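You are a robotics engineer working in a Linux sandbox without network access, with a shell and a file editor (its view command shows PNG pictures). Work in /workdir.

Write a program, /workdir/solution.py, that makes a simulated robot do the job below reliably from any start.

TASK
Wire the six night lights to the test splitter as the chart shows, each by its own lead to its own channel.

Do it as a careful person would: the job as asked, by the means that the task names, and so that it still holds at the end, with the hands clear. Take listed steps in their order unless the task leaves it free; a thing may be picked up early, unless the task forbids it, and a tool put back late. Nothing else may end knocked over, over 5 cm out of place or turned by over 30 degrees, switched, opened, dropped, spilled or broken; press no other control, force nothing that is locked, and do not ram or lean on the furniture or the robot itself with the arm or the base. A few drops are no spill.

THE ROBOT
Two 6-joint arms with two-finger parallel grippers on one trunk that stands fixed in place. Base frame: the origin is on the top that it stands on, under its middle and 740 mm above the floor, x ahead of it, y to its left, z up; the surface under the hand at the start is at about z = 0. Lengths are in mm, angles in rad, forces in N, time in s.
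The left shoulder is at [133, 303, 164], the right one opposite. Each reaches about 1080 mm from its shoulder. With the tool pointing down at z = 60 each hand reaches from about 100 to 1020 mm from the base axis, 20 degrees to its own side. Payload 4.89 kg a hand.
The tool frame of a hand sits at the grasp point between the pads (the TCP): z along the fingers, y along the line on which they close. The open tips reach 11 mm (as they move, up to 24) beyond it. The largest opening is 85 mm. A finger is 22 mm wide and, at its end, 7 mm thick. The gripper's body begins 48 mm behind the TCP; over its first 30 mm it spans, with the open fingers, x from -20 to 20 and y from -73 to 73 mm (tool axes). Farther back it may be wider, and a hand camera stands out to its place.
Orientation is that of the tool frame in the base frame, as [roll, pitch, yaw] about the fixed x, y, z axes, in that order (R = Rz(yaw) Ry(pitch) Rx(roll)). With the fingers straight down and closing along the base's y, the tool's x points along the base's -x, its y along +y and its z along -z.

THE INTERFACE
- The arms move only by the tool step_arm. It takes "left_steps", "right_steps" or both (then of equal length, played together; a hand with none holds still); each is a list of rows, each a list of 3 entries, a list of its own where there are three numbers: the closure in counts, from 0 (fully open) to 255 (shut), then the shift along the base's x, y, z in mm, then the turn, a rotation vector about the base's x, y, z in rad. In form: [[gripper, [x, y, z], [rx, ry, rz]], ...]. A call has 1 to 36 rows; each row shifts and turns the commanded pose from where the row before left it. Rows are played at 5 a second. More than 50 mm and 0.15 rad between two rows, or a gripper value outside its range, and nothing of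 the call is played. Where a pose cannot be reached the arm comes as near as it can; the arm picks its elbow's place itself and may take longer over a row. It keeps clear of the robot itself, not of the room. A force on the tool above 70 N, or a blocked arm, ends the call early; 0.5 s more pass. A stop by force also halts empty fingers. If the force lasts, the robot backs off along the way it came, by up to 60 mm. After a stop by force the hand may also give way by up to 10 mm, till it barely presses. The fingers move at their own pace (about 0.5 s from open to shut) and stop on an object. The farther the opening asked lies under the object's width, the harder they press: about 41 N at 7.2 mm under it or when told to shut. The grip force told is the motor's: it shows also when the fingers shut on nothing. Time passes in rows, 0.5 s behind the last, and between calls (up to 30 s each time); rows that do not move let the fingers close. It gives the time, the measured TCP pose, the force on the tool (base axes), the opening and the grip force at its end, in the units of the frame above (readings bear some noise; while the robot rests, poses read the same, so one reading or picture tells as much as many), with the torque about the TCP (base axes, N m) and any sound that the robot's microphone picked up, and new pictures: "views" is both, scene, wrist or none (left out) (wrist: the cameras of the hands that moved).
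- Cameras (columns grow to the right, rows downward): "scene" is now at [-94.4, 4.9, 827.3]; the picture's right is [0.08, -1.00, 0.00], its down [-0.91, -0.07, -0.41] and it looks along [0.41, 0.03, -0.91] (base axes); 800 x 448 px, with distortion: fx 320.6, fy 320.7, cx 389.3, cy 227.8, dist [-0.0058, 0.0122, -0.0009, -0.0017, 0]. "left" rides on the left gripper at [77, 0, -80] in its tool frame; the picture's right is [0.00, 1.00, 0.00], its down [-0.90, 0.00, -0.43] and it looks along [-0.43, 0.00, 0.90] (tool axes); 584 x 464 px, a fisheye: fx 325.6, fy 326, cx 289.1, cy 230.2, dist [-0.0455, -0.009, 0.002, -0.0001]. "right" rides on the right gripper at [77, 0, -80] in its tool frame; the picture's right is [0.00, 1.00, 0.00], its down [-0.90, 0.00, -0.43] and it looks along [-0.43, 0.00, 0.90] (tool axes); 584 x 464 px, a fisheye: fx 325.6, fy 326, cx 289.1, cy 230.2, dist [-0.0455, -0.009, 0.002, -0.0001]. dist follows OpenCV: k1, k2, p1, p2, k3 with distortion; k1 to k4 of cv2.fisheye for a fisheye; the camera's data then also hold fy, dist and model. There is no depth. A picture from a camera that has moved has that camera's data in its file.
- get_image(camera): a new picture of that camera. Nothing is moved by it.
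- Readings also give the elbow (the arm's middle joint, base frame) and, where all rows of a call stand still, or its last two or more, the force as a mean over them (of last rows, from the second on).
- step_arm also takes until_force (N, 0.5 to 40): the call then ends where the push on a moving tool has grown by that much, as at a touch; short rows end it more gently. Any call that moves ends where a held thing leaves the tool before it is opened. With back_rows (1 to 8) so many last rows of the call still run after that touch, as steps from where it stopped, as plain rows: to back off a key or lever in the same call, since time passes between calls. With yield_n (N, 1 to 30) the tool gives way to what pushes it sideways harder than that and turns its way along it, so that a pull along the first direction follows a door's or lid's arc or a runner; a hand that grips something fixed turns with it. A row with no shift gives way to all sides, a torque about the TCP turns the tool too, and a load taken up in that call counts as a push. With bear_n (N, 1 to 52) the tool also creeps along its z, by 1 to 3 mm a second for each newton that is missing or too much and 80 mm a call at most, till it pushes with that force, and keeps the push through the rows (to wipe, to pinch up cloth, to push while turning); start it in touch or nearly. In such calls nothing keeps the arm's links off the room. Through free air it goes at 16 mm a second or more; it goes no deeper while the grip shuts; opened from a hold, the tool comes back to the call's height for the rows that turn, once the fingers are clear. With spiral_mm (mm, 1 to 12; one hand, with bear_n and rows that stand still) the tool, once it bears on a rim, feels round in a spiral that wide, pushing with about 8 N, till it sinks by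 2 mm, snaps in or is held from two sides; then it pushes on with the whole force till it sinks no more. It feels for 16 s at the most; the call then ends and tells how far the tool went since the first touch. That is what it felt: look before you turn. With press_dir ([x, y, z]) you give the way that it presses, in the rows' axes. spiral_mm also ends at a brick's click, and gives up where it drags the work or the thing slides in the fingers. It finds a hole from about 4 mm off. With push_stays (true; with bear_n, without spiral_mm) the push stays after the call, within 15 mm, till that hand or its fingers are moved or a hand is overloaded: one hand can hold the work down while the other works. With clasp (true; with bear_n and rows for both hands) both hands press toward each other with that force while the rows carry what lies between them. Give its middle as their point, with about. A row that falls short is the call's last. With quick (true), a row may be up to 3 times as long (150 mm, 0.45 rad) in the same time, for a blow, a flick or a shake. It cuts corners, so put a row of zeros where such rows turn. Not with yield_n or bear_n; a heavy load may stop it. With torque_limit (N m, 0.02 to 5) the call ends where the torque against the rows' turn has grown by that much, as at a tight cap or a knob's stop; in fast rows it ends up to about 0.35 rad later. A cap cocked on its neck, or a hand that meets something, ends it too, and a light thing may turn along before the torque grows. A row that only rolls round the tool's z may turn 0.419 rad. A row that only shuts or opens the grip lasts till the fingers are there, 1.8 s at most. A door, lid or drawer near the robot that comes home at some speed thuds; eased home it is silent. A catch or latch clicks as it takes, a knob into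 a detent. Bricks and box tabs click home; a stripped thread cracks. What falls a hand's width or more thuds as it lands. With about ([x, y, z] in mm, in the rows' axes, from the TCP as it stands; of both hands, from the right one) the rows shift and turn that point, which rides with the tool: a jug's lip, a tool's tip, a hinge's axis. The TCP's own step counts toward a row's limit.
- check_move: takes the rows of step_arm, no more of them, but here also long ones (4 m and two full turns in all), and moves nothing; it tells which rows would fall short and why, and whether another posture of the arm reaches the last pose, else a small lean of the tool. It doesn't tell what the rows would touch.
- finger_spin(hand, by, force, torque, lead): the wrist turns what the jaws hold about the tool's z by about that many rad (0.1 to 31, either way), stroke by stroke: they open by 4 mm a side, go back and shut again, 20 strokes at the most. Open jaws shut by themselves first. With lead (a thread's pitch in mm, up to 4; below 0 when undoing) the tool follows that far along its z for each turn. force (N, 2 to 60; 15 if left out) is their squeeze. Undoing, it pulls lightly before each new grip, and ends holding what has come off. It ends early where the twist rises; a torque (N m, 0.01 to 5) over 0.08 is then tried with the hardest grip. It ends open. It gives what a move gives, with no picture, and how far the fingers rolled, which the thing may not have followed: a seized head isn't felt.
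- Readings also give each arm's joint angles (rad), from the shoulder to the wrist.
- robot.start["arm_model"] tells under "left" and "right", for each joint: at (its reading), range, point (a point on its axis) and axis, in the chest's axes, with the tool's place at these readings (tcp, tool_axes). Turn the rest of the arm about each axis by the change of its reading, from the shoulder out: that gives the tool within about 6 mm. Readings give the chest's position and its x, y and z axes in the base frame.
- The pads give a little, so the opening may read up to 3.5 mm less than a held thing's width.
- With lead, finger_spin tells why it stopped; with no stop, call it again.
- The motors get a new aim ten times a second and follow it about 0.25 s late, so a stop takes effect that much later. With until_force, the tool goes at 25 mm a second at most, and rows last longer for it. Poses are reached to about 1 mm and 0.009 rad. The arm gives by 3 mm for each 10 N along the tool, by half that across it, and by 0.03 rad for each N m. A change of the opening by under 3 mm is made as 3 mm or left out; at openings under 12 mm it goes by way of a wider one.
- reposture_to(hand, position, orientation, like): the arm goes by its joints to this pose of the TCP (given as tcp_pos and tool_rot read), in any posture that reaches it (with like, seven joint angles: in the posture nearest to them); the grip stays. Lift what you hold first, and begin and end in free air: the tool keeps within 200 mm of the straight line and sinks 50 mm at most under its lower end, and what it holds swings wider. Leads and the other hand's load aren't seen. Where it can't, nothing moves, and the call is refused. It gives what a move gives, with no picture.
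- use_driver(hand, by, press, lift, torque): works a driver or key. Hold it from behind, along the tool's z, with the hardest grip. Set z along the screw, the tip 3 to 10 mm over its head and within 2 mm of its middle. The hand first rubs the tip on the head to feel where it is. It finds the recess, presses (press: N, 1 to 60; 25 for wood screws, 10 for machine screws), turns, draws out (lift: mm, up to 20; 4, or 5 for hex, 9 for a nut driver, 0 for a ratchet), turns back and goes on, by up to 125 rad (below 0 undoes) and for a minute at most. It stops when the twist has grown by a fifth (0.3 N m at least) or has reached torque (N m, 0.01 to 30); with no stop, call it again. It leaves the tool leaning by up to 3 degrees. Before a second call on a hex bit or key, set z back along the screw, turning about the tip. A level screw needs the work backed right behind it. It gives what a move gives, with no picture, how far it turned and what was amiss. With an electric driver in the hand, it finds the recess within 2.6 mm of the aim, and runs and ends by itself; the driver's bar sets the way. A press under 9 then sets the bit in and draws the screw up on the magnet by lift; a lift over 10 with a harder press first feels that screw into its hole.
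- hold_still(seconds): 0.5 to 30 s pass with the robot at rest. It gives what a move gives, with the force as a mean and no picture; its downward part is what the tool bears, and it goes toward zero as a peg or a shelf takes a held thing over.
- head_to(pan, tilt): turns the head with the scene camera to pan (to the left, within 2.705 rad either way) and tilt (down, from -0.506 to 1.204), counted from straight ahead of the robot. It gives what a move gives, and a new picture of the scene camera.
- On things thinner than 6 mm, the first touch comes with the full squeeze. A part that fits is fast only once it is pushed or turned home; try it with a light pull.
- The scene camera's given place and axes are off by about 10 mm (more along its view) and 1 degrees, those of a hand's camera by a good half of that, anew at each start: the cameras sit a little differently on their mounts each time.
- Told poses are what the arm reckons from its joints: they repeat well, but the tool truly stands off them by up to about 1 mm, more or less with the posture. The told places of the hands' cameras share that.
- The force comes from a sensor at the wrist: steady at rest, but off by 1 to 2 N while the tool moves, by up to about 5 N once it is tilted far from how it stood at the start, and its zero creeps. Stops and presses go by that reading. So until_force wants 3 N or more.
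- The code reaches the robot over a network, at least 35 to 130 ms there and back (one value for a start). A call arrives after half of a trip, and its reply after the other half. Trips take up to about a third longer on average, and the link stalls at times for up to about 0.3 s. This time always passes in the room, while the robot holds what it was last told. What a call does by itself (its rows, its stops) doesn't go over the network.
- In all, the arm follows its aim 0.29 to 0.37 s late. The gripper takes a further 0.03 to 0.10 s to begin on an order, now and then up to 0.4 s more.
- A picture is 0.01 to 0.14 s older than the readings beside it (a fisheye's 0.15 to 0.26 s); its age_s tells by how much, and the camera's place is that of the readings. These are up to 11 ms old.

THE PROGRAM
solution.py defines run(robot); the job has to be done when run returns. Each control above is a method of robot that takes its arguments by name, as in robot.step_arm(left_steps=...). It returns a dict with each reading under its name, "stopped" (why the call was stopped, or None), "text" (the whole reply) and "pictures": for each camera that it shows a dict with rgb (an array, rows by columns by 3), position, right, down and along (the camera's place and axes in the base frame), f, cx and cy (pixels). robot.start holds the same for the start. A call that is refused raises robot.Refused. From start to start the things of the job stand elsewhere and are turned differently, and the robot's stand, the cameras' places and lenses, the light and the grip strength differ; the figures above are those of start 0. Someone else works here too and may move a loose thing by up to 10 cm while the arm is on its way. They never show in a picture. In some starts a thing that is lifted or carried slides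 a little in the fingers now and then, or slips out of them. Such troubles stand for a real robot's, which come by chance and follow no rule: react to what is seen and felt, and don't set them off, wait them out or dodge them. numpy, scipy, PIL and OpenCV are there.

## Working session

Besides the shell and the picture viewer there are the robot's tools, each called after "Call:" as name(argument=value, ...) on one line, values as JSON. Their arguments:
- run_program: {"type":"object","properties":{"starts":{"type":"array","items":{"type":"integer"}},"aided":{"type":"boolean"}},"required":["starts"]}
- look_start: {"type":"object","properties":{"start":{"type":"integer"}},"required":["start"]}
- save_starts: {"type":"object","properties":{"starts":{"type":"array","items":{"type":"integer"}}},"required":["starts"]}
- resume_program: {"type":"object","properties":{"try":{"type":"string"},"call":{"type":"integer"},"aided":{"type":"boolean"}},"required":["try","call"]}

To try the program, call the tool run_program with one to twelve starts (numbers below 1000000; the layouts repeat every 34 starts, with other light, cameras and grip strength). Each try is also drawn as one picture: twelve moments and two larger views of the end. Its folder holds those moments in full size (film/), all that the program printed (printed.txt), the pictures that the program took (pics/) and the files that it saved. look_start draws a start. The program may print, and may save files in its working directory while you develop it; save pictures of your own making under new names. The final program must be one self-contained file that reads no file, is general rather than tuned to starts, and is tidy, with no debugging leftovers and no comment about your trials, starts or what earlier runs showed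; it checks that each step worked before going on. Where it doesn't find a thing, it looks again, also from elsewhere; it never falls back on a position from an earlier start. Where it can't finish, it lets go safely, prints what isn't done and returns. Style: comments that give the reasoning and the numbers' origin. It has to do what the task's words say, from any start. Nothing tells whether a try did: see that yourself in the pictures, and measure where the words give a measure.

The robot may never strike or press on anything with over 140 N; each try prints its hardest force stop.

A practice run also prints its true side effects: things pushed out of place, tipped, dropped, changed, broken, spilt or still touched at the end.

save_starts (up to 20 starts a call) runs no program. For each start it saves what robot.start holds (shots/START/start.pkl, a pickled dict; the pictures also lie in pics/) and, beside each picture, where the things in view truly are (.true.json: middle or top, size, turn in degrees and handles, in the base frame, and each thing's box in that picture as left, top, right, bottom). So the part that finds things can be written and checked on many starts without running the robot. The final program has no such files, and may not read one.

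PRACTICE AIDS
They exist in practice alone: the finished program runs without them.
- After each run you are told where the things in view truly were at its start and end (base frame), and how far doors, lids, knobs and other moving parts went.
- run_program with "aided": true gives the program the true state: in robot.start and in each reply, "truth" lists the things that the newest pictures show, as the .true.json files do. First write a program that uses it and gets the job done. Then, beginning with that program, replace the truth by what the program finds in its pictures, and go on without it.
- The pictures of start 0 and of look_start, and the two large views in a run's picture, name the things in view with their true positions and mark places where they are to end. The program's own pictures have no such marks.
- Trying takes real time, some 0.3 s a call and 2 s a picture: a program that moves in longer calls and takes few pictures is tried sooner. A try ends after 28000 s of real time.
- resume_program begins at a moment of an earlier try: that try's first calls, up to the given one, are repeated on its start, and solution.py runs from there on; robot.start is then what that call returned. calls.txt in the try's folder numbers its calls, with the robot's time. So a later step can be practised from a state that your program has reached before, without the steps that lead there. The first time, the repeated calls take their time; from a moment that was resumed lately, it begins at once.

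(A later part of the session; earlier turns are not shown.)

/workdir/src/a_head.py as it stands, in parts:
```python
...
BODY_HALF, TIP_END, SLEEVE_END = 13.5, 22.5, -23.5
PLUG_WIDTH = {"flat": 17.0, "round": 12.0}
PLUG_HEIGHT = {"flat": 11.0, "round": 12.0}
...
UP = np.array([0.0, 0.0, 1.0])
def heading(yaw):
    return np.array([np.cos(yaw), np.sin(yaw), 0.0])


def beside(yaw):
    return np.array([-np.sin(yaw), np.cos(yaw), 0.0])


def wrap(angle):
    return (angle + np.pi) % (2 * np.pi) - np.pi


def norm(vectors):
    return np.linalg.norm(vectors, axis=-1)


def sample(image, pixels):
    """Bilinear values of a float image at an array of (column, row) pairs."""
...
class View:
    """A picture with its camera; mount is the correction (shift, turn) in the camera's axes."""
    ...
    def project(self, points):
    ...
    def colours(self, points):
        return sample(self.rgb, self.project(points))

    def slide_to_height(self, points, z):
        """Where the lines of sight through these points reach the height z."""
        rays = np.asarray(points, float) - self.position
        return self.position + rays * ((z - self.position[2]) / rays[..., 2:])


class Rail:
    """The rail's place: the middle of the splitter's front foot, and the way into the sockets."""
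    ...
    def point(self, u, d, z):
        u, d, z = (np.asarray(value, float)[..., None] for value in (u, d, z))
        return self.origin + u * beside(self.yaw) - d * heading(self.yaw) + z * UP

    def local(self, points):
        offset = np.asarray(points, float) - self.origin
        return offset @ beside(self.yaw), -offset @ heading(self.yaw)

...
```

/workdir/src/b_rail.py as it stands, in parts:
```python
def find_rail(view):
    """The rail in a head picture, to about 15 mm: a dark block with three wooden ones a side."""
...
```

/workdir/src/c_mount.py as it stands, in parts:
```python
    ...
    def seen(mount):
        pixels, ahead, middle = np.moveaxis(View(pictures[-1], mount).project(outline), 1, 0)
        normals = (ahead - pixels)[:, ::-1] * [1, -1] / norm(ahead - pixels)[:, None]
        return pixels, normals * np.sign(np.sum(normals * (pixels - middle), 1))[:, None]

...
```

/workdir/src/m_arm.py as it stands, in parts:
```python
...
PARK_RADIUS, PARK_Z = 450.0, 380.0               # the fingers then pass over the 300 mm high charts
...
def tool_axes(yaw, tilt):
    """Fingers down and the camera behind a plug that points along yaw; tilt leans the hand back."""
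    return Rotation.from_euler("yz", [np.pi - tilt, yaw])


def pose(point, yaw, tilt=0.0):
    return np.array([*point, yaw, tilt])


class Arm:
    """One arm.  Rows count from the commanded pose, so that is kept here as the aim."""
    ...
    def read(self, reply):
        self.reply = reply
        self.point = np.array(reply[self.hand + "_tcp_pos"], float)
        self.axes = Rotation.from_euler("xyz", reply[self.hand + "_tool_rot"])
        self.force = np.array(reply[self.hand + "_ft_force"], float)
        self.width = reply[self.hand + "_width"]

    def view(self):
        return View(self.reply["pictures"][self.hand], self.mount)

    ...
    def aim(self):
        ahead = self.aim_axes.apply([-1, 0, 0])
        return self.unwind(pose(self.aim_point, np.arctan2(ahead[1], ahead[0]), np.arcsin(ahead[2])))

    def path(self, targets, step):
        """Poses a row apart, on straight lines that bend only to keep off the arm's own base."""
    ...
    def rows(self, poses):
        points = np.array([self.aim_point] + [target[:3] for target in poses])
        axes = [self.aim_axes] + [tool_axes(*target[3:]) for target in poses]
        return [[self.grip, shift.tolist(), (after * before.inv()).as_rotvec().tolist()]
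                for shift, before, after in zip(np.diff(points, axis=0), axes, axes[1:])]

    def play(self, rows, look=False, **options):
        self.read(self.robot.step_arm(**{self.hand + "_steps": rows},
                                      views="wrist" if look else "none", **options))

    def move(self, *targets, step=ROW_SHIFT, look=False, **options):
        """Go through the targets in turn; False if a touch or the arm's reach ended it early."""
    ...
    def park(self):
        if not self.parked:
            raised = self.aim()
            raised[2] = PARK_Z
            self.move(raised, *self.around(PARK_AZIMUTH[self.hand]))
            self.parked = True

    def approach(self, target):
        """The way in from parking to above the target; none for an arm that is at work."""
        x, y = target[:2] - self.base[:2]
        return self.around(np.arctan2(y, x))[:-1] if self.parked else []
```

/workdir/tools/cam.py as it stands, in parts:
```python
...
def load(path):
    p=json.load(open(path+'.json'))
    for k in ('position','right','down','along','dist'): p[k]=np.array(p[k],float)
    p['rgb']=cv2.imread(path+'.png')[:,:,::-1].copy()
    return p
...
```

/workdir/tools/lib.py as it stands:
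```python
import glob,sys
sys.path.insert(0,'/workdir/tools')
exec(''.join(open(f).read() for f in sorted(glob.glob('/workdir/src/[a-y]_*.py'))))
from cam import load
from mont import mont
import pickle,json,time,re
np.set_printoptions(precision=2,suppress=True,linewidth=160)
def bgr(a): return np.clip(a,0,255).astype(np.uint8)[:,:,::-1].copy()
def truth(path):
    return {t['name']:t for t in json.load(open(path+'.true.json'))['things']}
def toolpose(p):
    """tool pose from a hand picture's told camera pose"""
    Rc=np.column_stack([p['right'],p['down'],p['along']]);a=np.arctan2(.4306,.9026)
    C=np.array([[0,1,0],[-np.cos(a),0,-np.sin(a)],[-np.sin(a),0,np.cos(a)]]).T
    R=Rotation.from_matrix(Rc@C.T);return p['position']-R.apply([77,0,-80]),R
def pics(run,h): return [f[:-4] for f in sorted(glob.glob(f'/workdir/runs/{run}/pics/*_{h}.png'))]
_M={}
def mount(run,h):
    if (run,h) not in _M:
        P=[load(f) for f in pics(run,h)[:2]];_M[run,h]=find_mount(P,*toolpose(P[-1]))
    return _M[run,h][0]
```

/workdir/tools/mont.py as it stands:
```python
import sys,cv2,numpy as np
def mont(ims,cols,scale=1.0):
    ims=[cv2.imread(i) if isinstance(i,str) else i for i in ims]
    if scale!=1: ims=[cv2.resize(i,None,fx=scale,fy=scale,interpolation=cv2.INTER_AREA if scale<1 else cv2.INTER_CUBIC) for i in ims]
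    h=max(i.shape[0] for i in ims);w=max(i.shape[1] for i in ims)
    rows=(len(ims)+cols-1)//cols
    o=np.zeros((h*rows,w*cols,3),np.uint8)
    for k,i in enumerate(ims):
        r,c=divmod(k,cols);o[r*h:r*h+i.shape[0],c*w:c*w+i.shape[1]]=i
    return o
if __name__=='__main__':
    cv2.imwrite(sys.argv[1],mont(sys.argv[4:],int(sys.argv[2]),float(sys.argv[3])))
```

View /workdir/v/a.png

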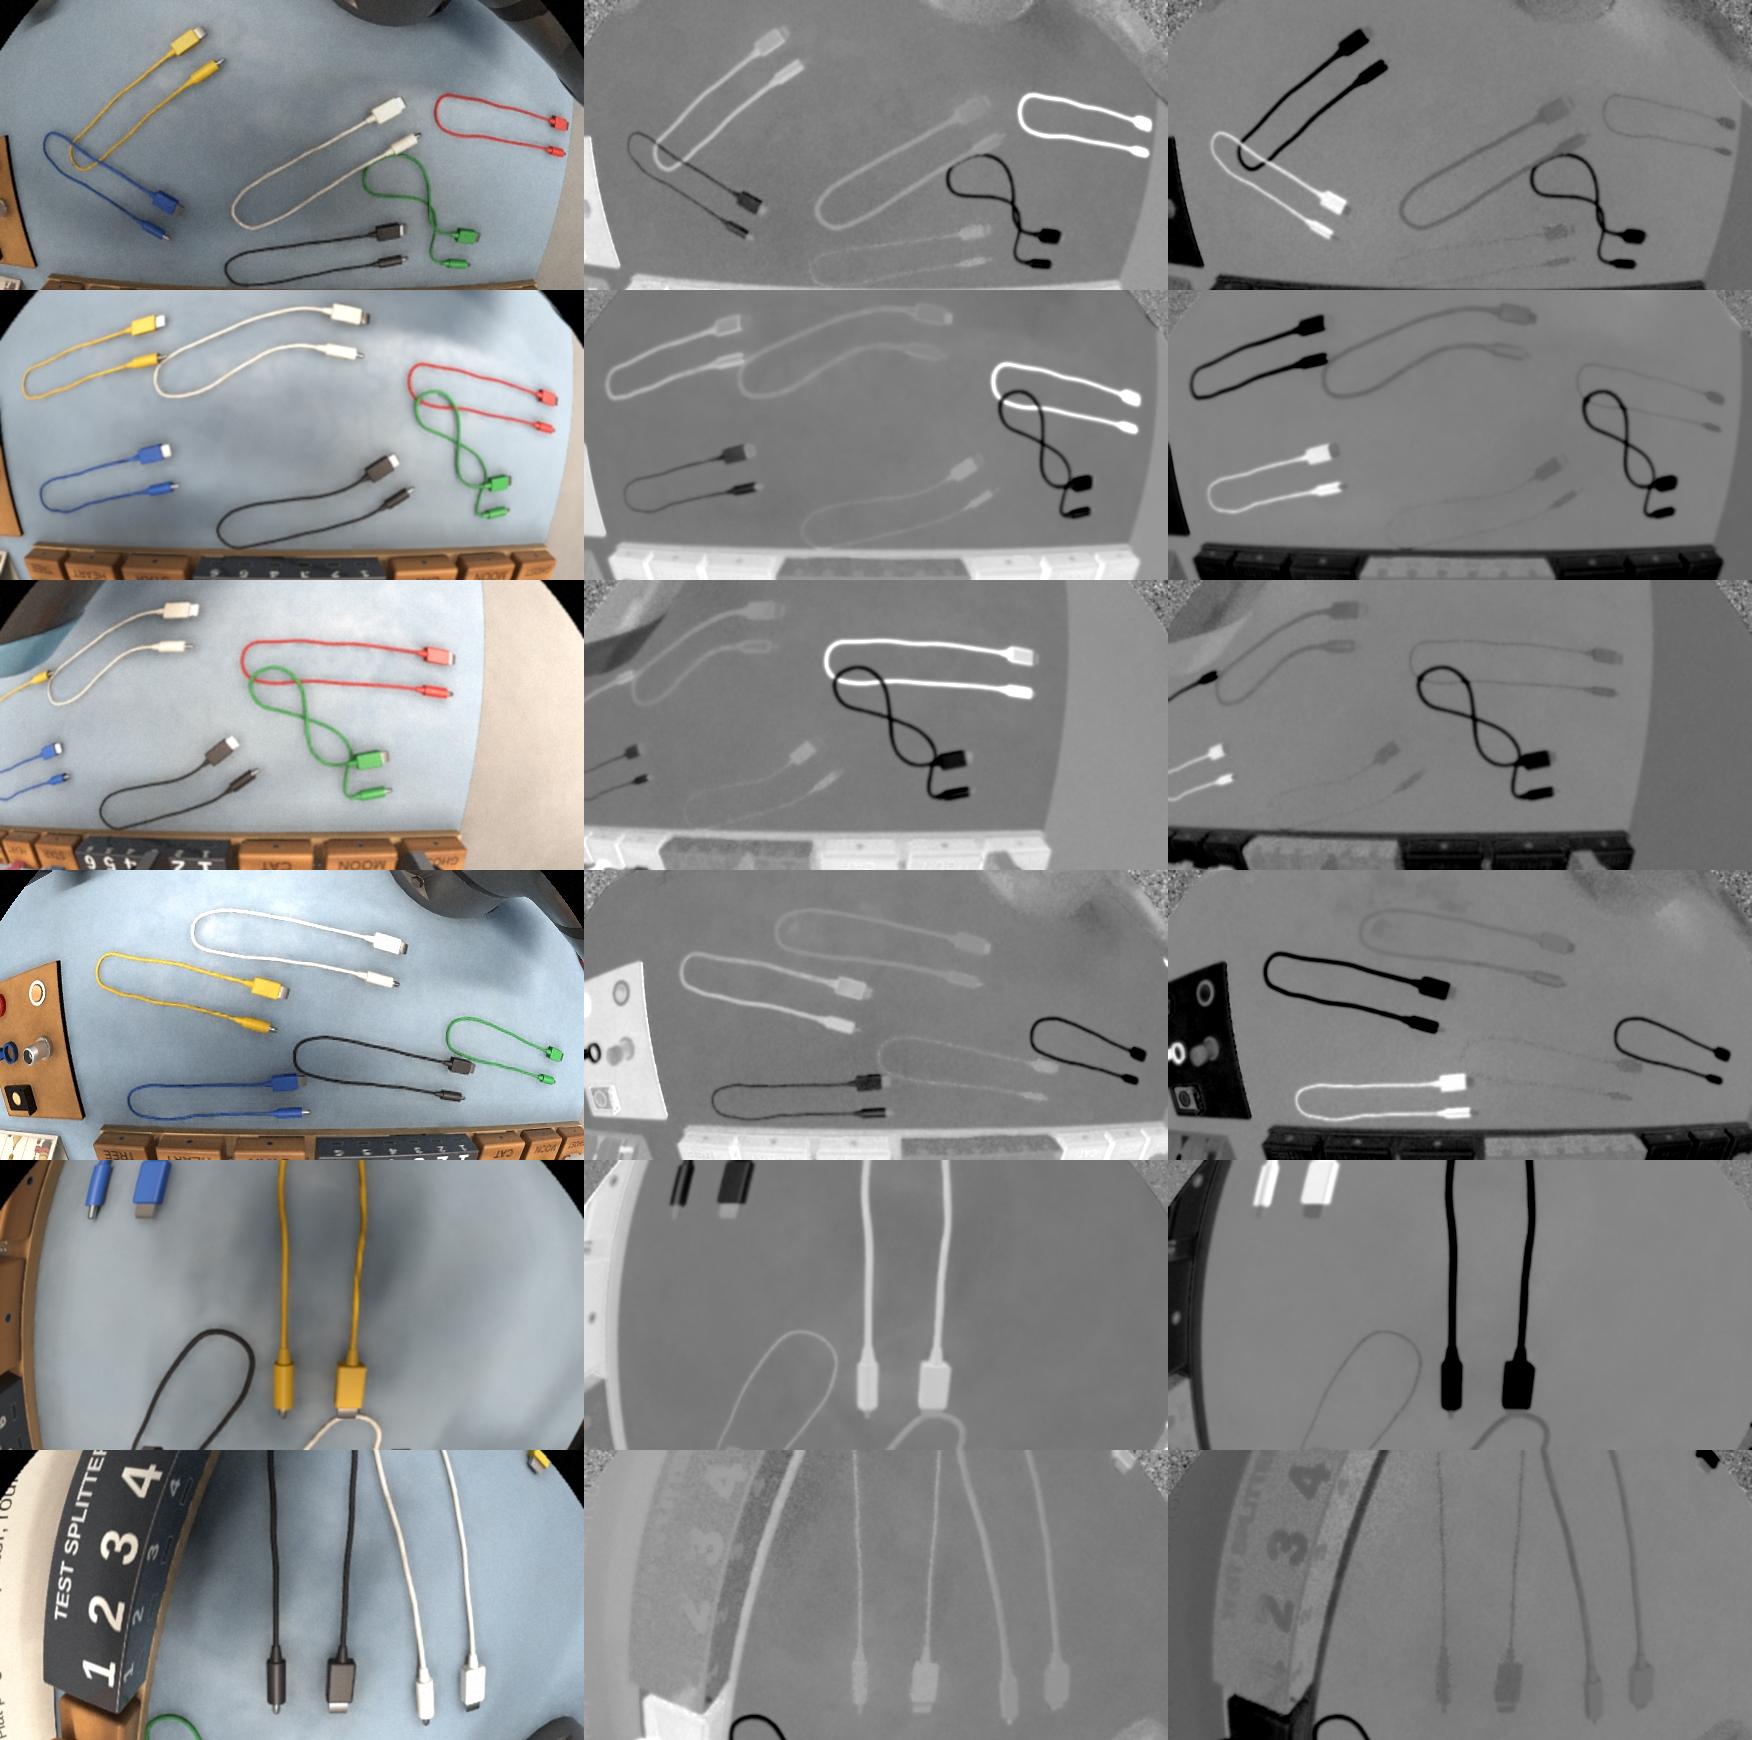

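```bash
cd /workdir && cat > src/f_mat.py <<'EOF'
MAT_U, MAT_D = np.arange(-450.0, 530.0), np.arange(0.0, 440.0)    # all that a lead can be pushed to
PLUG_Z = 6.0              # the axis of a plug that lies on the table
# What a lead adds to the mat's log(red / green) and log(blue / green); shadows change neither.
TINTS = {"red": (0.75, -0.12), "yellow": (0.22, -0.8), "green": (-0.45, -0.45), "blue": (-0.27, 0.35)}


def ramp(values, low, high):
    return np.clip((values - low) / (high - low), 0, 1)


def cells(rail, points):
    """Points as (column, row) of the unrolled mat."""
    u, d = rail.local(points)
    return np.stack([u - MAT_U[0], d - MAT_D[0]], -1)


def paint(canvas, corners):
    """Fill the convex hull of some (column, row) points, to a sixteenth of a pixel."""
    hull = cv2.convexHull(np.round(np.asarray(corners) * 16).astype(np.int32))
    return cv2.fillConvexPoly(canvas, hull, 1, cv2.LINE_8, 4)


def prism(centre, yaw, back, front, width, height, rounded):
    """The corners of a level box or cylinder that runs from back to front along yaw."""
    angles = np.arange(12) * np.pi / 6
    ring = np.stack([np.cos(angles), np.sin(angles)], 1) if rounded else np.array([[1, 1], [1, -1], [-1, -1], [-1, 1]])
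    ring = ring[:, :1] * beside(yaw) * width / 2 + ring[:, 1:] * UP * height / 2
    return centre + np.concatenate([ring + back * heading(yaw), ring + front * heading(yaw)])


def plug_parts(kind, centre, yaw):
    """Body, sleeve with the cord's first 5 mm, and metal tip."""
    rounded = kind == "round"
    return (prism(centre, yaw, -BODY_HALF, BODY_HALF, PLUG_WIDTH[kind], PLUG_HEIGHT[kind], rounded),
            np.concatenate([prism(centre, yaw, -BODY_HALF, -BODY_HALF, 8, 8, True),
                            prism(centre, yaw, SLEEVE_END - 5, SLEEVE_END, 4, 4, True)]),
            prism(centre, yaw, BODY_HALF, TIP_END, *((5.5, 5.5) if rounded else (13, 5)), rounded))


class Plug:
    def __init__(self, colour, kind, centre, yaw, score):
        self.colour, self.kind, self.centre, self.yaw, self.score = colour, kind, centre, yaw, score


class Mat:
    """The table before the rail as one hand picture shows it, unrolled at 1 mm a pixel.

    shares[colour] tells how much of each pixel is that lead.
    """

    def __init__(self, view, rail, finger_tips):
        self.view, self.rail = view, rail
        points = rail.point(MAT_U[None], MAT_D[:, None], PLUG_Z)
        pixels = view.project(points)
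        tips = view.project(finger_tips)
        between = np.abs(pixels[..., 0] - tips[:, 0].mean()) < 0.36 * np.ptp(tips[:, 0])
        self.seen = ((pixels > 2).all(-1) & (pixels[..., 0] < view.rgb.shape[1] - 3)
                     & (norm(pixels - view.centre) < 0.94 * view.focus[0])       # the fisheye's bright circle
                     & (pixels[..., 1] < tips[:, 1].min() - 5 + 90 * between)
                     & (norm(points - view.position) < 1.9 * view.position[2])   # steeper than 32 degrees
                     & (MAT_D[:, None] > 5))
        logs = np.log(sample(view.rgb, pixels) + 6)
        nearest = ndimage.distance_transform_edt(~self.seen[::4, ::4], return_distances=False, return_indices=True)
        features = []
        for plane in (logs.mean(-1), logs[..., 0] - logs[..., 1], logs[..., 2] - logs[..., 1]):
            # Over 52 mm, three plugs' widths, the median is the bare mat with its shadows.
            bare = ndimage.median_filter(plane[::4, ::4][tuple(nearest)], 13)
            features.append(plane - cv2.resize(bare, plane.shape[::-1]))
        light, tint = features[0], np.stack(features[1:], -1)
        strength = norm(tint)
        self.shares = {}
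        for colour, typical in TINTS.items():
            along = tint @ typical / norm(typical)
            self.shares[colour] = ramp(along / norm(typical), 0.25, 0.75) * ramp(along / (strength + 1e-6), 0.8, 0.9)
        # Black and white are greys: a little warmer than the bluish mat, and darker or lighter.
        grey = 1 - ramp(cv2.dilate(strength, np.ones((3, 3))), 0.24, 0.34)
        warmth = np.clip(cv2.GaussianBlur(tint[..., 0] - tint[..., 1], (0, 0), 1.0), -0.2, 0.15)
        self.shares["black"] = grey * ramp(2 * warmth - light, 0.35, 0.7) * ramp(-light, 0.1, 0.2)
        self.shares["white"] = grey * ramp(2 * warmth + light, 0.17, 0.37) * ramp(light, -0.08, 0.02)
        self.shares = {colour: (share * self.seen).astype(np.float32) for colour, share in self.shares.items()}

    def outline(self, corners):
        """The cells in which these points of the room show."""
        return cells(self.rail, self.view.slide_to_height(corners, PLUG_Z))

    def match(self, colour, kind, centre, yaw, reach):
        """The best fit of a plug's outline at this yaw, within reach of centre: score, place."""
        size = 36
        corner = np.floor(cells(self.rail, centre)) - size
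        body, sleeve, tip = (cv2.resize(paint(np.zeros((6 * size,) * 2, np.float32), (self.outline(part) - corner) * 3 + 1),
                                        (2 * size,) * 2, interpolation=cv2.INTER_AREA)
                             for part in plug_parts(kind, centre, yaw))
        shape = np.maximum(body, sleeve)
        near = cv2.dilate(np.maximum(shape, tip), cv2.getStructuringElement(cv2.MORPH_ELLIPSE, (9, 9)))
        weights = np.where(shape > 0, 2 * shape - 1, -near)
        if colour not in TINTS:                   # the tip's metal may look black or white
            weights *= 1 - 0.9 * tip * (1 - shape)
        patch = cv2.warpAffine(self.shares[colour], np.column_stack([np.eye(2), reach - corner]),
                               (2 * (size + reach),) * 2)
        gain = cv2.matchTemplate(patch, weights, cv2.TM_CCORR)
        # What the outline holds, less what lies around it and less half of what it lacks.
        score = (gain + 0.5 * cv2.matchTemplate(patch - 1, shape, cv2.TM_CCORR)) / shape.sum()
        row, column = np.array(ndimage.center_of_mass(np.maximum(score - score.max() + 0.03, 0))) - reach
        return score.max(), centre + column * beside(self.rail.yaw) - row * heading(self.rail.yaw)

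    def plugs(self, colour):
        """All that looks like a plug of this colour, the best first."""
        thick = cv2.GaussianBlur(self.shares[colour], (0, 0), 5.0)
        found = []
        while len(found) < 5 and thick.max() > 0.45:              # a cord alone reaches about 0.33
            row, column = np.unravel_index(thick.argmax(), thick.shape)
            centre = self.rail.point(MAT_U[column], MAT_D[row], PLUG_Z)
            fits = []
            for kind in PLUG_WIDTH:
                score, place, yaw = max(((*self.match(colour, kind, centre, yaw, 10), yaw)
                                         for yaw in np.radians(np.arange(0, 360, 12))), key=lambda fit: fit[0])
                turns = yaw + np.radians(np.arange(-10, 11, 2))
                scores = np.array([self.match(colour, kind, place, turn, 3)[0] for turn in turns])
                yaw = np.average(turns, weights=np.maximum(scores - scores.max() + 0.02, 0))
                score, place = self.match(colour, kind, place, yaw, 3)
                fits.append(Plug(colour, kind, place, wrap(yaw), score))
            found.append(max(fits, key=lambda plug: plug.score))
            cv2.circle(thick, (int(column), int(row)), 7, 0, -1)
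            thick *= 1 - paint(np.zeros_like(thick), self.outline(
                prism(found[-1].centre, found[-1].yaw, SLEEVE_END, TIP_END, PLUG_WIDTH[found[-1].kind] + 4, 12, False)))
        return sorted(found, key=lambda plug: -plug.score)


EOF
cat >> tools/lib.py <<'EOF'
COL=dict(red=(255,0,0),green=(0,200,0),blue=(0,80,255),yellow=(255,230,0),white=(255,255,255),black=(170,0,200))
def matof(p,m,rail):
    pt,ax=toolpose(p);return Mat(View(p,m),rail,pt+ax.apply([[11,43,11],[11,-43,11]]))
def showmat(M,plugs=()):
    a=M.view.colours(M.rail.point(MAT_U[None],MAT_D[:,None],6))*(0.35+0.65*M.seen[...,None])
    b=np.zeros_like(a)+50*M.seen[...,None]
    for c,s in M.shares.items(): b+=s[...,None]*np.array(COL[c])
    a,b=bgr(a),bgr(b)
    for p in plugs:
        for part in plug_parts(p.kind,p.centre,p.yaw)[:2]:
            cv2.polylines(a,[cv2.convexHull(np.round(M.outline(part)*16).astype(np.int32))],True,(255,0,255),1,cv2.LINE_AA,4)
    r,c=np.nonzero(M.seen);sl=np.s_[:r.max()+1,c.min():c.max()+1]
    return a[sl][:,::-1].copy(),b[sl][:,::-1].copy()
EOF
cat > /tmp/f.py <<'EOF'
exec(open('/workdir/tools/lib.py').read())
RA={s:Rail(*r) for s,r in pickle.load(open('v/RA.pkl','rb')).items()}
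ims=[]
for s,h,k in ((2,'right',2),(7,'right',2),(7,'left',1),(13,'right',1),(16,'right',8),(5,'right',8),(16,'right',9),(16,'left',1)):
    run=f'008_start{s}';T=json.load(open(f'runs/{run}/T.json'))
    t=time.time();M=matof(load(pics(run,h)[k]),mount(run,h),RA[s]);t1=time.time()
    P=[p for c in COL for p in M.plugs(c)];o=[]
    for p in P:
        tr=T.get(f'{p.colour} {p.kind} plug');e=''
        if tr:
            d=p.centre-tr['centre'];y=np.radians(tr['yaw']-90);e=f"[{d@heading(y):.1f},{d@beside(y):.1f},{np.degrees(wrap(p.yaw-y)):.0f}]"
        o.append(f'{p.colour[:3]}-{p.kind[0]} {p.score:.2f}{e}')
    print(s,h,k,round(t1-t,1),round(time.time()-t1,1),' '.join(o))
    ims+=[i[:330,:900] for i in showmat(M,P)]
cv2.imwrite('v/a.png',mont(ims,2,.8))
EOF
python3 /tmp/f.py
```

```text
2 right 2 0.8 1.9 red-r 0.81[4.7,3.0,-0] red-f 0.81[3.9,4.0,1] gre-r 0.84 gre-f 0.78 gre-r 0.42 gre-r 0.37 blu-r 0.80[1.4,3.9,1] blu-f 0.76[1.1,3.8,-0] yel-r 0.83[2.9,0.2,0] yel-f 0.75[1.3,-0.0,1] whi-f 0.82[3.9,-0.2,-2] whi-r 0.81[4.3,-0.2,-2] bla-r 0.80[2.6,2.0,-1] bla-f 0.75[2.4,2.5,-0] bla-r 0.22[-1.4,288.0,142] bla-r 0.20[191.8,288.6,-19]
7 right 2 0.6 2.1 red-r 0.78[3.4,2.1,0] red-f 0.76[3.5,2.2,2] gre-r 0.78 gre-f 0.68 gre-r 0.42 gre-r 0.02 blu-r 0.76[3.2,0.6,-0] blu-f 0.71[1.2,0.8,-0] yel-r 0.79[2.0,0.3,0] yel-f 0.69[1.6,0.2,1] whi-r 0.83[2.6,2.3,1] whi-f 0.80[3.2,2.2,2] whi-r -0.09[-157.5,-117.9,85] whi-r -0.17[-177.7,18.4,-47] bla-r 0.78[3.4,-0.5,-1] bla-f 0.75[2.4,0.1,-0] bla-r 0.06[-395.8,346.6,55] bla-r 0.04[-407.1,330.8,-126]
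7 left 1 0.6 1.7 red-r 0.80[-2.9,1.2,1] red-f 0.46[-4.7,0.9,1] gre-r 0.78 gre-f 0.70 gre-f 0.44 gre-r 0.02 blu-r 0.64[-5.7,0.3,0] blu-f 0.54[-7.8,0.7,0] yel-r 0.66[-5.5,-0.3,-0] whi-f 0.84[-1.7,0.3,1] whi-r 0.82[-3.6,0.4,1] whi-r -0.19[-163.3,-121.0,13] bla-r 0.78[-1.0,1.4,-1] bla-f 0.70[-2.4,1.9,-0]
13 right 1 0.6 1.6 gre-f 0.83 gre-r 0.82 blu-r 0.83[-1.4,1.0,-1] blu-f 0.80[-0.4,1.8,-1] blu-r -0.22[-305.7,189.5,87] yel-f 0.85[0.1,0.0,-1] yel-r 0.84[-0.4,1.0,-0] whi-f 0.81[0.8,0.7,1] whi-r 0.80[-0.6,0.7,-0] whi-r 0.38[15.5,121.4,140] bla-r 0.82[-1.2,0.7,-1] bla-f 0.80[-1.5,1.4,-1] bla-r 0.21[-113.3,228.6,143]
16 right 8 0.5 0.6 blu-r 0.67[3.3,4.0,-0] blu-f 0.59[4.1,3.2,-1] yel-r 0.86[3.1,2.1,0] yel-f 0.82[1.7,2.6,1] whi-r -0.08[-267.4,-180.8,29]
5 right 8 0.5 0.6 whi-r 0.76[1.4,-2.2,0] whi-r 0.63[1.5,38.2,2] bla-r 0.80[1.8,-2.6,-0] bla-f 0.59[0.4,-2.1,0] bla-r 0.06[52.0,241.8,-70]
16 right 9 0.2 1.1 whi-f 0.86[6.0,0.8,-0] whi-r 0.84[4.7,1.2,-0] whi-r 0.34[-129.8,196.8,79] whi-r 0.31[-139.4,172.4,-120] bla-r 0.78[2.2,4.1,-2] bla-f 0.76[2.1,3.4,-1] bla-r 0.48[-10.3,4.3,-172] bla-r 0.27[-20.8,3.3,-166] bla-r 0.01[-171.5,283.1,-105]
16 left 1 0.6 1.6 red-r 0.81[-1.7,1.3,-0] red-f 0.68[-3.3,0.8,0] gre-r 0.81 gre-f 0.75 blu-r 0.63[-4.0,1.6,-2] blu-f 0.37[-1.5,0.6,3] yel-r 0.71[-1.7,-0.7,-0] yel-r 0.43[0.2,36.9,-0] whi-r 0.33[-2.0,0.5,0] whi-r 0.16[-182.6,2.6,168] whi-r -0.12[9.5,-85.1,76] bla-r 0.79[-0.8,1.9,1] bla-f 0.64[-1.1,1.7,2]
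```

View /workdir/v/a.png

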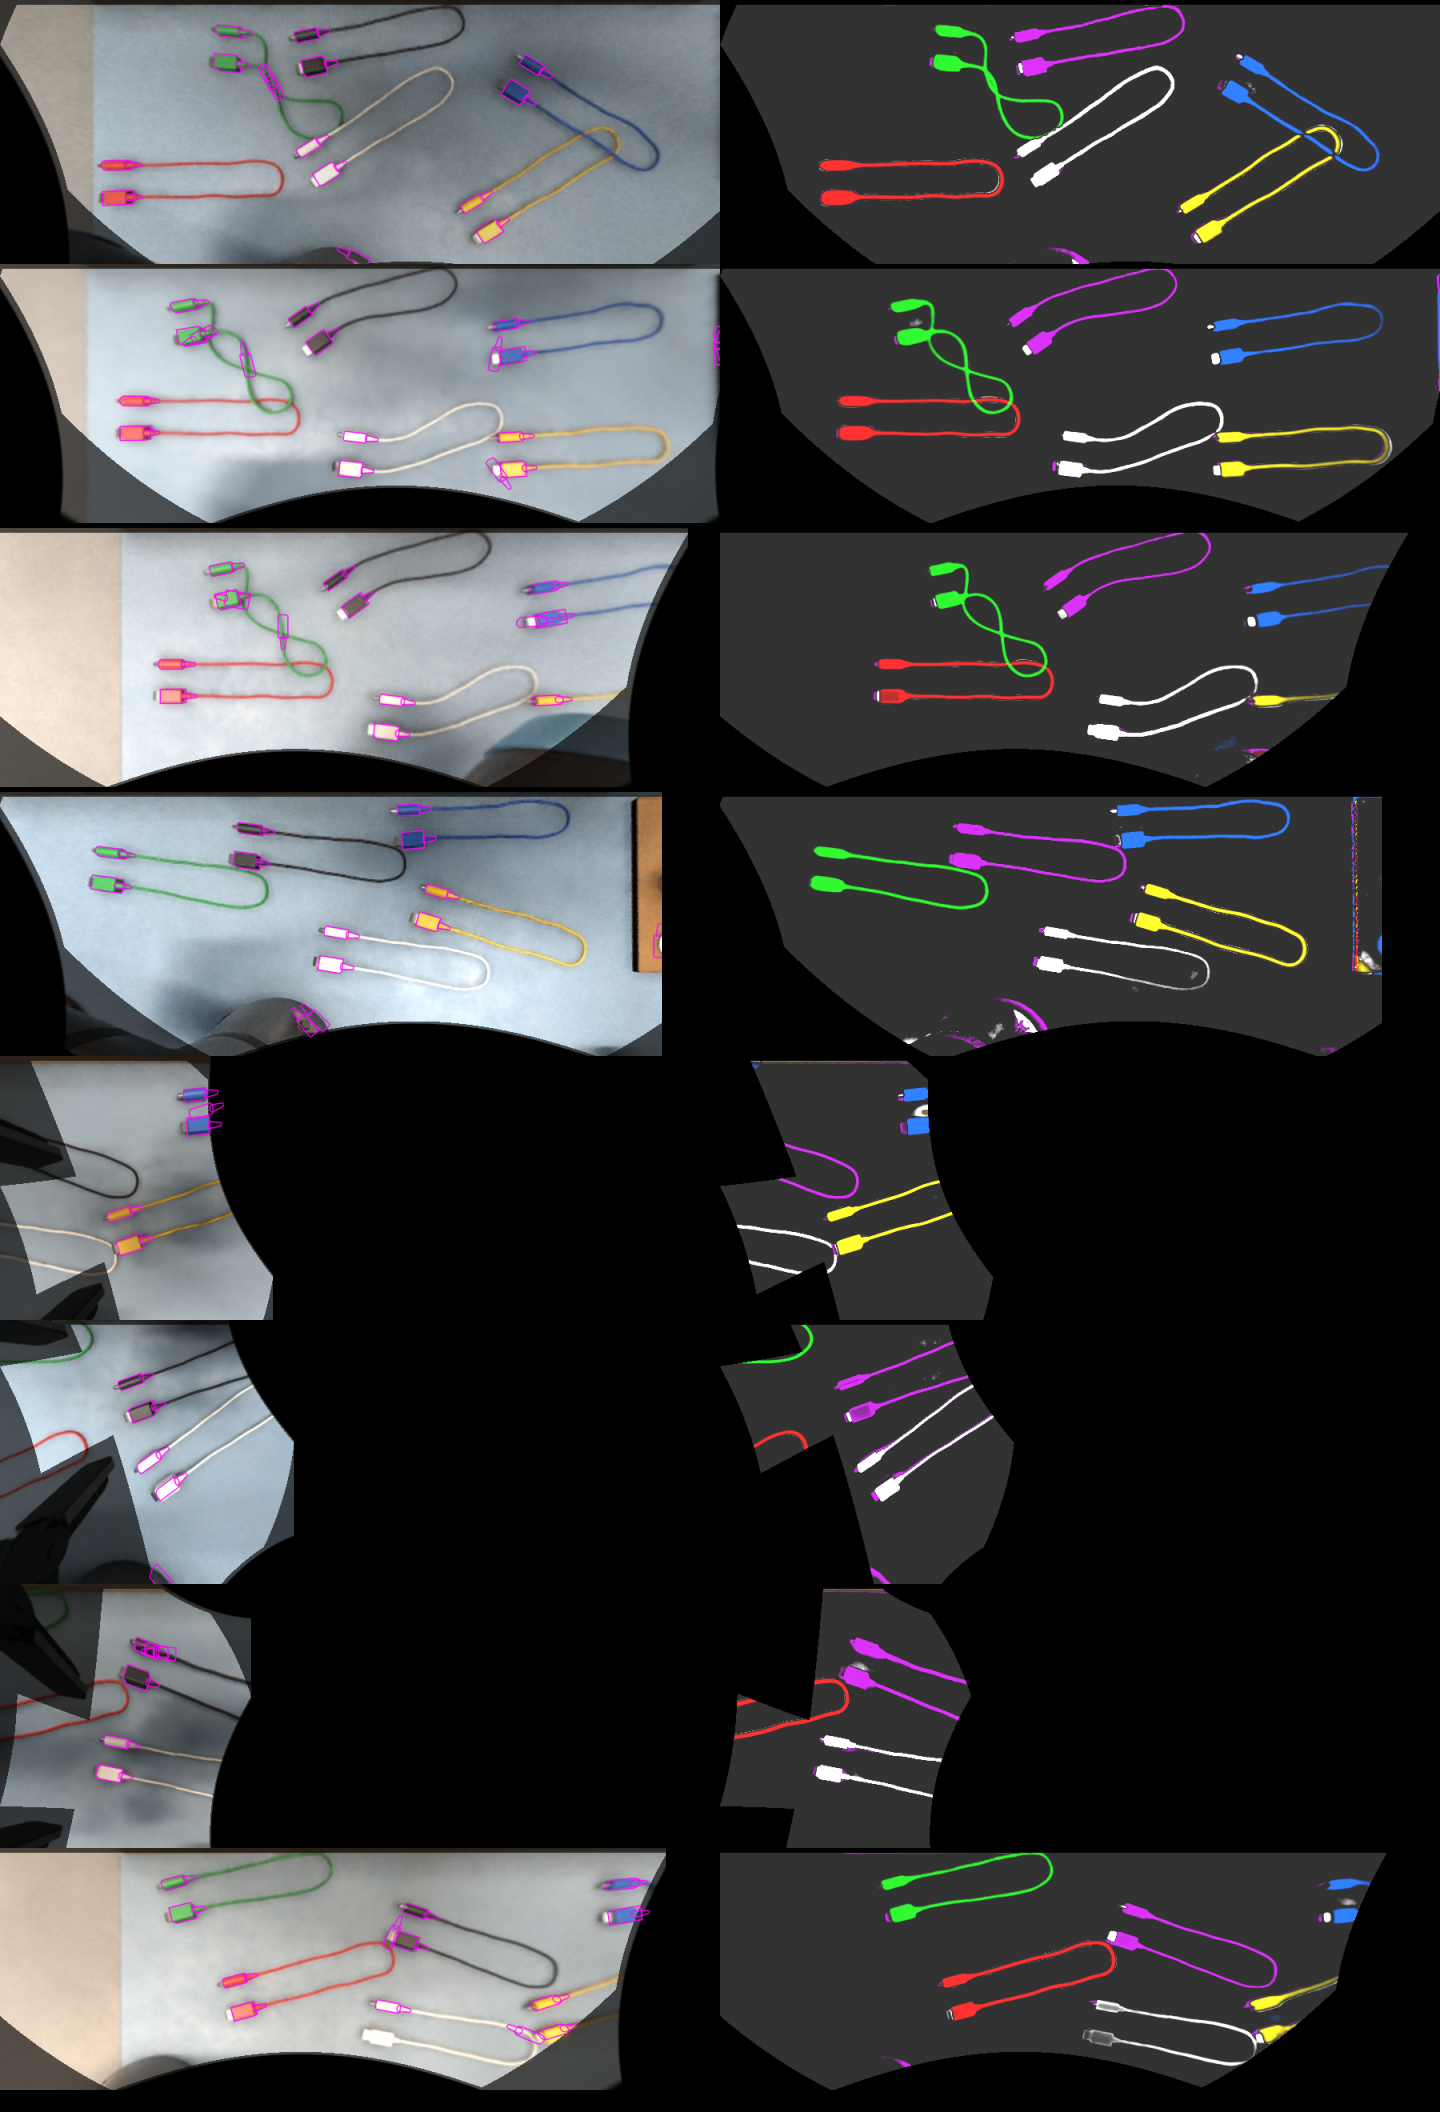

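```bash
cd /workdir && python3 - <<'EOF'
s=open('src/m_arm.py').read()
s=s.replace('''            raised = self.aim()
            raised[2] = PARK_Z
''','''            raised = self.aim()
            outward = raised[:2] - self.base[:2]
            raised[:3] = *(self.base[:2] + outward * min(1, 720 / norm(outward))), PARK_Z
''')
open('src/m_arm.py','w').write(s)
s=open('src/f_mat.py').read()
a=s.index('        nearest = ndimage.distance');b=s.index('        strength = norm(tint)')
s=s[:a]+'''        planes = np.stack([logs.mean(-1), logs[..., 0] - logs[..., 1], logs[..., 2] - logs[..., 1]], -1)
        coarse, known = planes[::4, ::4], self.seen[::4, ::4, None].astype(np.float32)
        filler = ndimage.gaussian_filter(coarse * known, (6, 6, 0)) / (ndimage.gaussian_filter(known, (6, 6, 0)) + 1e-9)
        # Over 52 mm, three plugs' widths, the median is the bare mat with its shadows.
        bare = cv2.resize(ndimage.median_filter(np.where(known, coarse, filler), (13, 13, 1)), self.seen.shape[::-1])
        light, tint = (planes - bare)[..., 0], (planes - bare)[..., 1:]
'''+s[b:]
s=s.replace("0.25, 0.75) * ramp","0.2, 0.6) * ramp")
s=s.replace('''        self.shares["white"] = grey * ramp(2 * warmth + light, 0.17, 0.37) * ramp(light, -0.08, 0.02)
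''','''        headroom = np.clip((np.log(261) - bare[..., 0]) / 0.4, 0.4, 1)           # white clips on a bright mat
        self.shares["white"] = grey * ramp((2 * warmth + light) / headroom, 0.17, 0.37) * ramp(light, -0.08, 0.02)
''')
open('src/f_mat.py','w').write(s)
EOF
cat > /tmp/survey.py <<'EOF'
def run(robot):
    np.set_printoptions(precision=3,suppress=True,linewidth=200)
    L,R=Arm(robot,'left'),Arm(robot,'right')
    log=open('log.txt','w')
    def P(*a): print(*a,file=log,flush=True)
    def ok(a,ps):
        t=robot.check_move(**{a.hand+'_steps':a.rows(a.path(ps,150))[:36]})['text']
        if 'every row' in t: return '.'
        return 'B' if 'body' in t else 'A' if 'other arm' in t else 'J'
    R.park()
    L.move(pose([300,650,200],0))
    for az in (-40,20,90):
        for rel,tilt in ((0,0),(0,-15),(0,-28),(180,0),(180,15),(180,28),(90,0),(0,15)):
            o=''
            for r in range(150,331,20):
                c=L.base+r*heading(np.radians(az));y=np.radians(az+rel);t=np.radians(tilt)
                o+=ok(L,[pose(c+100*UP,y,t),pose(c+25*UP,y,t)])
            if az==20 or tilt==0 and rel==0: P('L',az,rel,tilt,o)
            else: P('L',az,rel,tilt,o)
        if az==20: break
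    L.park()
    t=pose([280,100,200],0);R.move(*R.approach(t),t);R.parked=False
    for az in (-70,-35,0,30):
        for tilt in (0,12,24):
            o=''
            for r in range(90,231,20):
                c=L.base+r*heading(np.radians(az));t=np.radians(tilt)
                o+=ok(R,[pose(c+100*UP,np.pi/2,t),pose(c+25*UP,np.pi/2,t)])
            P('R',az,tilt,o)
    for n in range(4):
        for t in ([300,0,100],[300,140,100]):
            ps=R.path([pose(t,0)],48);rows=R.rows(ps)+[[0,[0,0,0],[0,0,0]]]*n
            R.play(rows,True);R.aim_point,R.aim_axes=ps[-1][:3],tool_axes(0,0);p0=R.point;v0=R.view()
            R.read(robot.hold_still(seconds=0.8));p1=R.point
            v1=View(robot.get_image(camera='right')['pictures']['right'])
            sh=cv2.phaseCorrelate(*[v.rgb[40:270,120:460].mean(-1) for v in (v0,v1)])[0]
            P(n,p0-t,p1-t,np.array(sh),v0.picture['age_s'])
EOF
cat src/[a-y]_*.py /tmp/survey.py > solution.py
```

```text
(no output)
```

Call:
run_program(starts=[0])

```text
start 0: the program ran to its end; ended at 67 s after 284 calls; force stops 0; side effects: none; picture: runs/009_start0/film.png
truly, at the start (base frame, mm): black lead middle [301.0, 2.0, 2.0]; black flat plug middle [300.0, 119.0, 6.0], turned 171.0 degrees; black round plug middle [339.0, 113.0, 6.0], turned 171.0 degrees; red lead middle [84.0, 177.0, 2.0]; red flat plug middle [71.0, 293.0, 6.0], turned 176.0 degrees; red round plug middle [111.0, 291.0, 6.0], turned 176.0 degrees; blue lead middle [298.0, -212.0, 2.0]; blue flat plug middle [302.0, -95.0, 6.0], turned 169.0 degrees; blue round plug middle [341.0, -103.0, 6.0], turned 168.0 degrees; yellow lead middle [191.0, -189.0, 2.0]; yellow flat plug middle [161.0, -76.0, 6.0], turned -175.0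 degrees; yellow round plug middle [201.0, -72.0, 6.0], turned -175.0 degrees; white lead middle [219.0, 77.0, 2.0]; white flat plug middle [193.0, 191.0, 6.0], turned -177.0 degrees; white round plug middle [233.0, 193.0, 6.0], turned -177.0 degrees; green lead middle [324.0, 220.0, 2.0]
truly, at the end (base frame, mm): black lead middle [301.0, 2.0, 2.0]; black flat plug middle [300.0, 119.0, 6.0], turned 171.0 degrees; black round plug middle [339.0, 113.0, 6.0], turned 171.0 degrees; red lead middle [84.0, 177.0, 2.0]; red flat plug middle [71.0, 293.0, 6.0], turned 176.0 degrees; red round plug middle [111.0, 291.0, 6.0], turned 176.0 degrees; blue lead middle [298.0, -212.0, 2.0]; blue flat plug middle [302.0, -95.0, 6.0], turned 169.0 degrees; blue round plug middle [341.0, -103.0, 6.0], turned 168.0 degrees; yellow lead middle [191.0, -189.0, 2.0]; yellow flat plug middle [161.0, -76.0, 6.0], turned -175.0 degrees; yellow round plug middle [201.0, -72.0, 6.0], turned -175.0 degrees; white lead middle [219.0, 77.0, 2.0]; white flat plug middle [193.0, 191.0, 6.0], turned -177.0 degrees; white round plug middle [233.0, 193.0, 6.0], turned -177.0 degrees; green lead middle [324.0, 220.0, 2.0]
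```

```bash
cd /workdir; cat runs/009_start0/log.txt
```

```text
L -40 0 0 BBBBBB....
L -40 0 -15 BB........
L -40 0 -28 ..........
L -40 180 0 BBBBBB....
L -40 180 15 BB........
L -40 180 28 ..........
L -40 90 0 BBBBBB....
L -40 0 15 BBBBBBBBB.
L 20 0 0 BBBBBB....
L 20 0 -15 BB........
L 20 0 -28 ..........
L 20 180 0 BBBBBB....
L 20 180 15 BB........
L 20 180 28 ..........
L 20 90 0 BBBBBB....
L 20 0 15 BBBBBBBBB.
R -70 0 AAA.....
R -70 12 AA......
R -70 24 BB......
R -35 0 AAAB....
R -35 12 AABB....
R -35 24 AABB....
R 0 0 AAAAB...
R 0 12 AAAAB...
R 0 24 AAAAB...
R 30 0 AAAAAABB
R 30 12 AAAAAAAA
R 30 24 AAAAAAAA
0 [0.8 0.3 0.7] [0.6 0.4 0.5] [ 0.829 -0.795] 0.185
0 [ 0.1  0.1 -0.1] [0.4 0.  0.1] [-0.011 -0.079] 0.192
1 [1.4 0.8 0.3] [1.4 1.  0.2] [0.291 0.183] 0.176
1 [0.9 0.5 0.5] [0.7 0.9 0.4] [-0.536  0.174] 0.194
2 [1.1 0.2 0.2] [1.  0.3 0.1] [-0.035  0.146] 0.179
2 [0.5 0.3 0.2] [0.6 0.2 0.3] [ 0.083 -0.309] 0.188
3 [0.3 0.1 0.5] [0.3 0.2 0.5] [-0.066  0.031] 0.174
3 [1.  0.1 0. ] [1.  0.1 0. ] [0.03  0.057] 0.194
```

```bash
cd /workdir; cat > /tmp/f.py <<'EOF'
exec(open('/workdir/tools/lib.py').read())
F=pics('009_start0','right')[1:]
for a,b in zip(F[::2],F[1::2]):
    A,B=[cv2.imread(f+'.png',0) for f in (a,b)]
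    p=cv2.goodFeaturesToTrack(A[:270],60,.05,8,mask=None)
    q,st,e=cv2.calcOpticalFlowPyrLK(A,B,p,None)
    print(a[-10:],np.median((q-p)[:,0],0),load(a)['position']-load(b)['position'])
EOF
python3 /tmp/f.py
```

```text
/268_right [ 2.13 -0.16] [0.6 0.  0.3]
/272_right [-3.39 -0.5 ] [-0.5  0.5 -0.2]
/275_right [0.52 0.13] [ 0.  -0.3  0.1]
/279_right [-1.39  0.04] [ 0.2 -0.2  0.1]
/282_right [0.14 0.05] [ 0.1 -0.2  0.1]
/286_right [-0.01 -0.26] [-0.1  0.1 -0.1]
/289_right [-0.12  0.03] [0. 0. 0.]
/293_right [0.01 0.05] [0.  0.1 0. ]
```

```bash
cd /workdir; cat > /tmp/f.py <<'EOF'
exec(open('/workdir/tools/lib.py').read())
ims=[]
for s in (2,7,16,26):
    v=View(load(f'runs/008_start{s}/pics/005_scene'));rail=find_rail(v)[1]
    u,w=np.meshgrid(np.arange(280,-280,-1.),np.arange(360,-20,-1.))
    a=bgr(v.colours(rail.point(u,-90-.5*w,.866*w)))
    for x in range(-250,251,50): cv2.line(a,(280-x,0),(280-x,8),(0,0,255));cv2.putText(a,str(x),(265-x,20),0,.35,(0,0,255))
    for x in range(0,351,50): cv2.line(a,(0,360-x),(8,360-x),(0,0,255));cv2.putText(a,str(x),(10,364-x),0,.35,(0,0,255))
    u,z=np.meshgrid(np.arange(420,-420,-1.5),np.arange(160,10,-1.5))
    b=bgr(v.colours(rail.point(u,-36,z)))
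    ims.append(np.vstack([a,b]))
cv2.imwrite('v/a.png',mont(ims,2,1.3))
EOF
python3 /tmp/f.py
```

```text
(no output)
```

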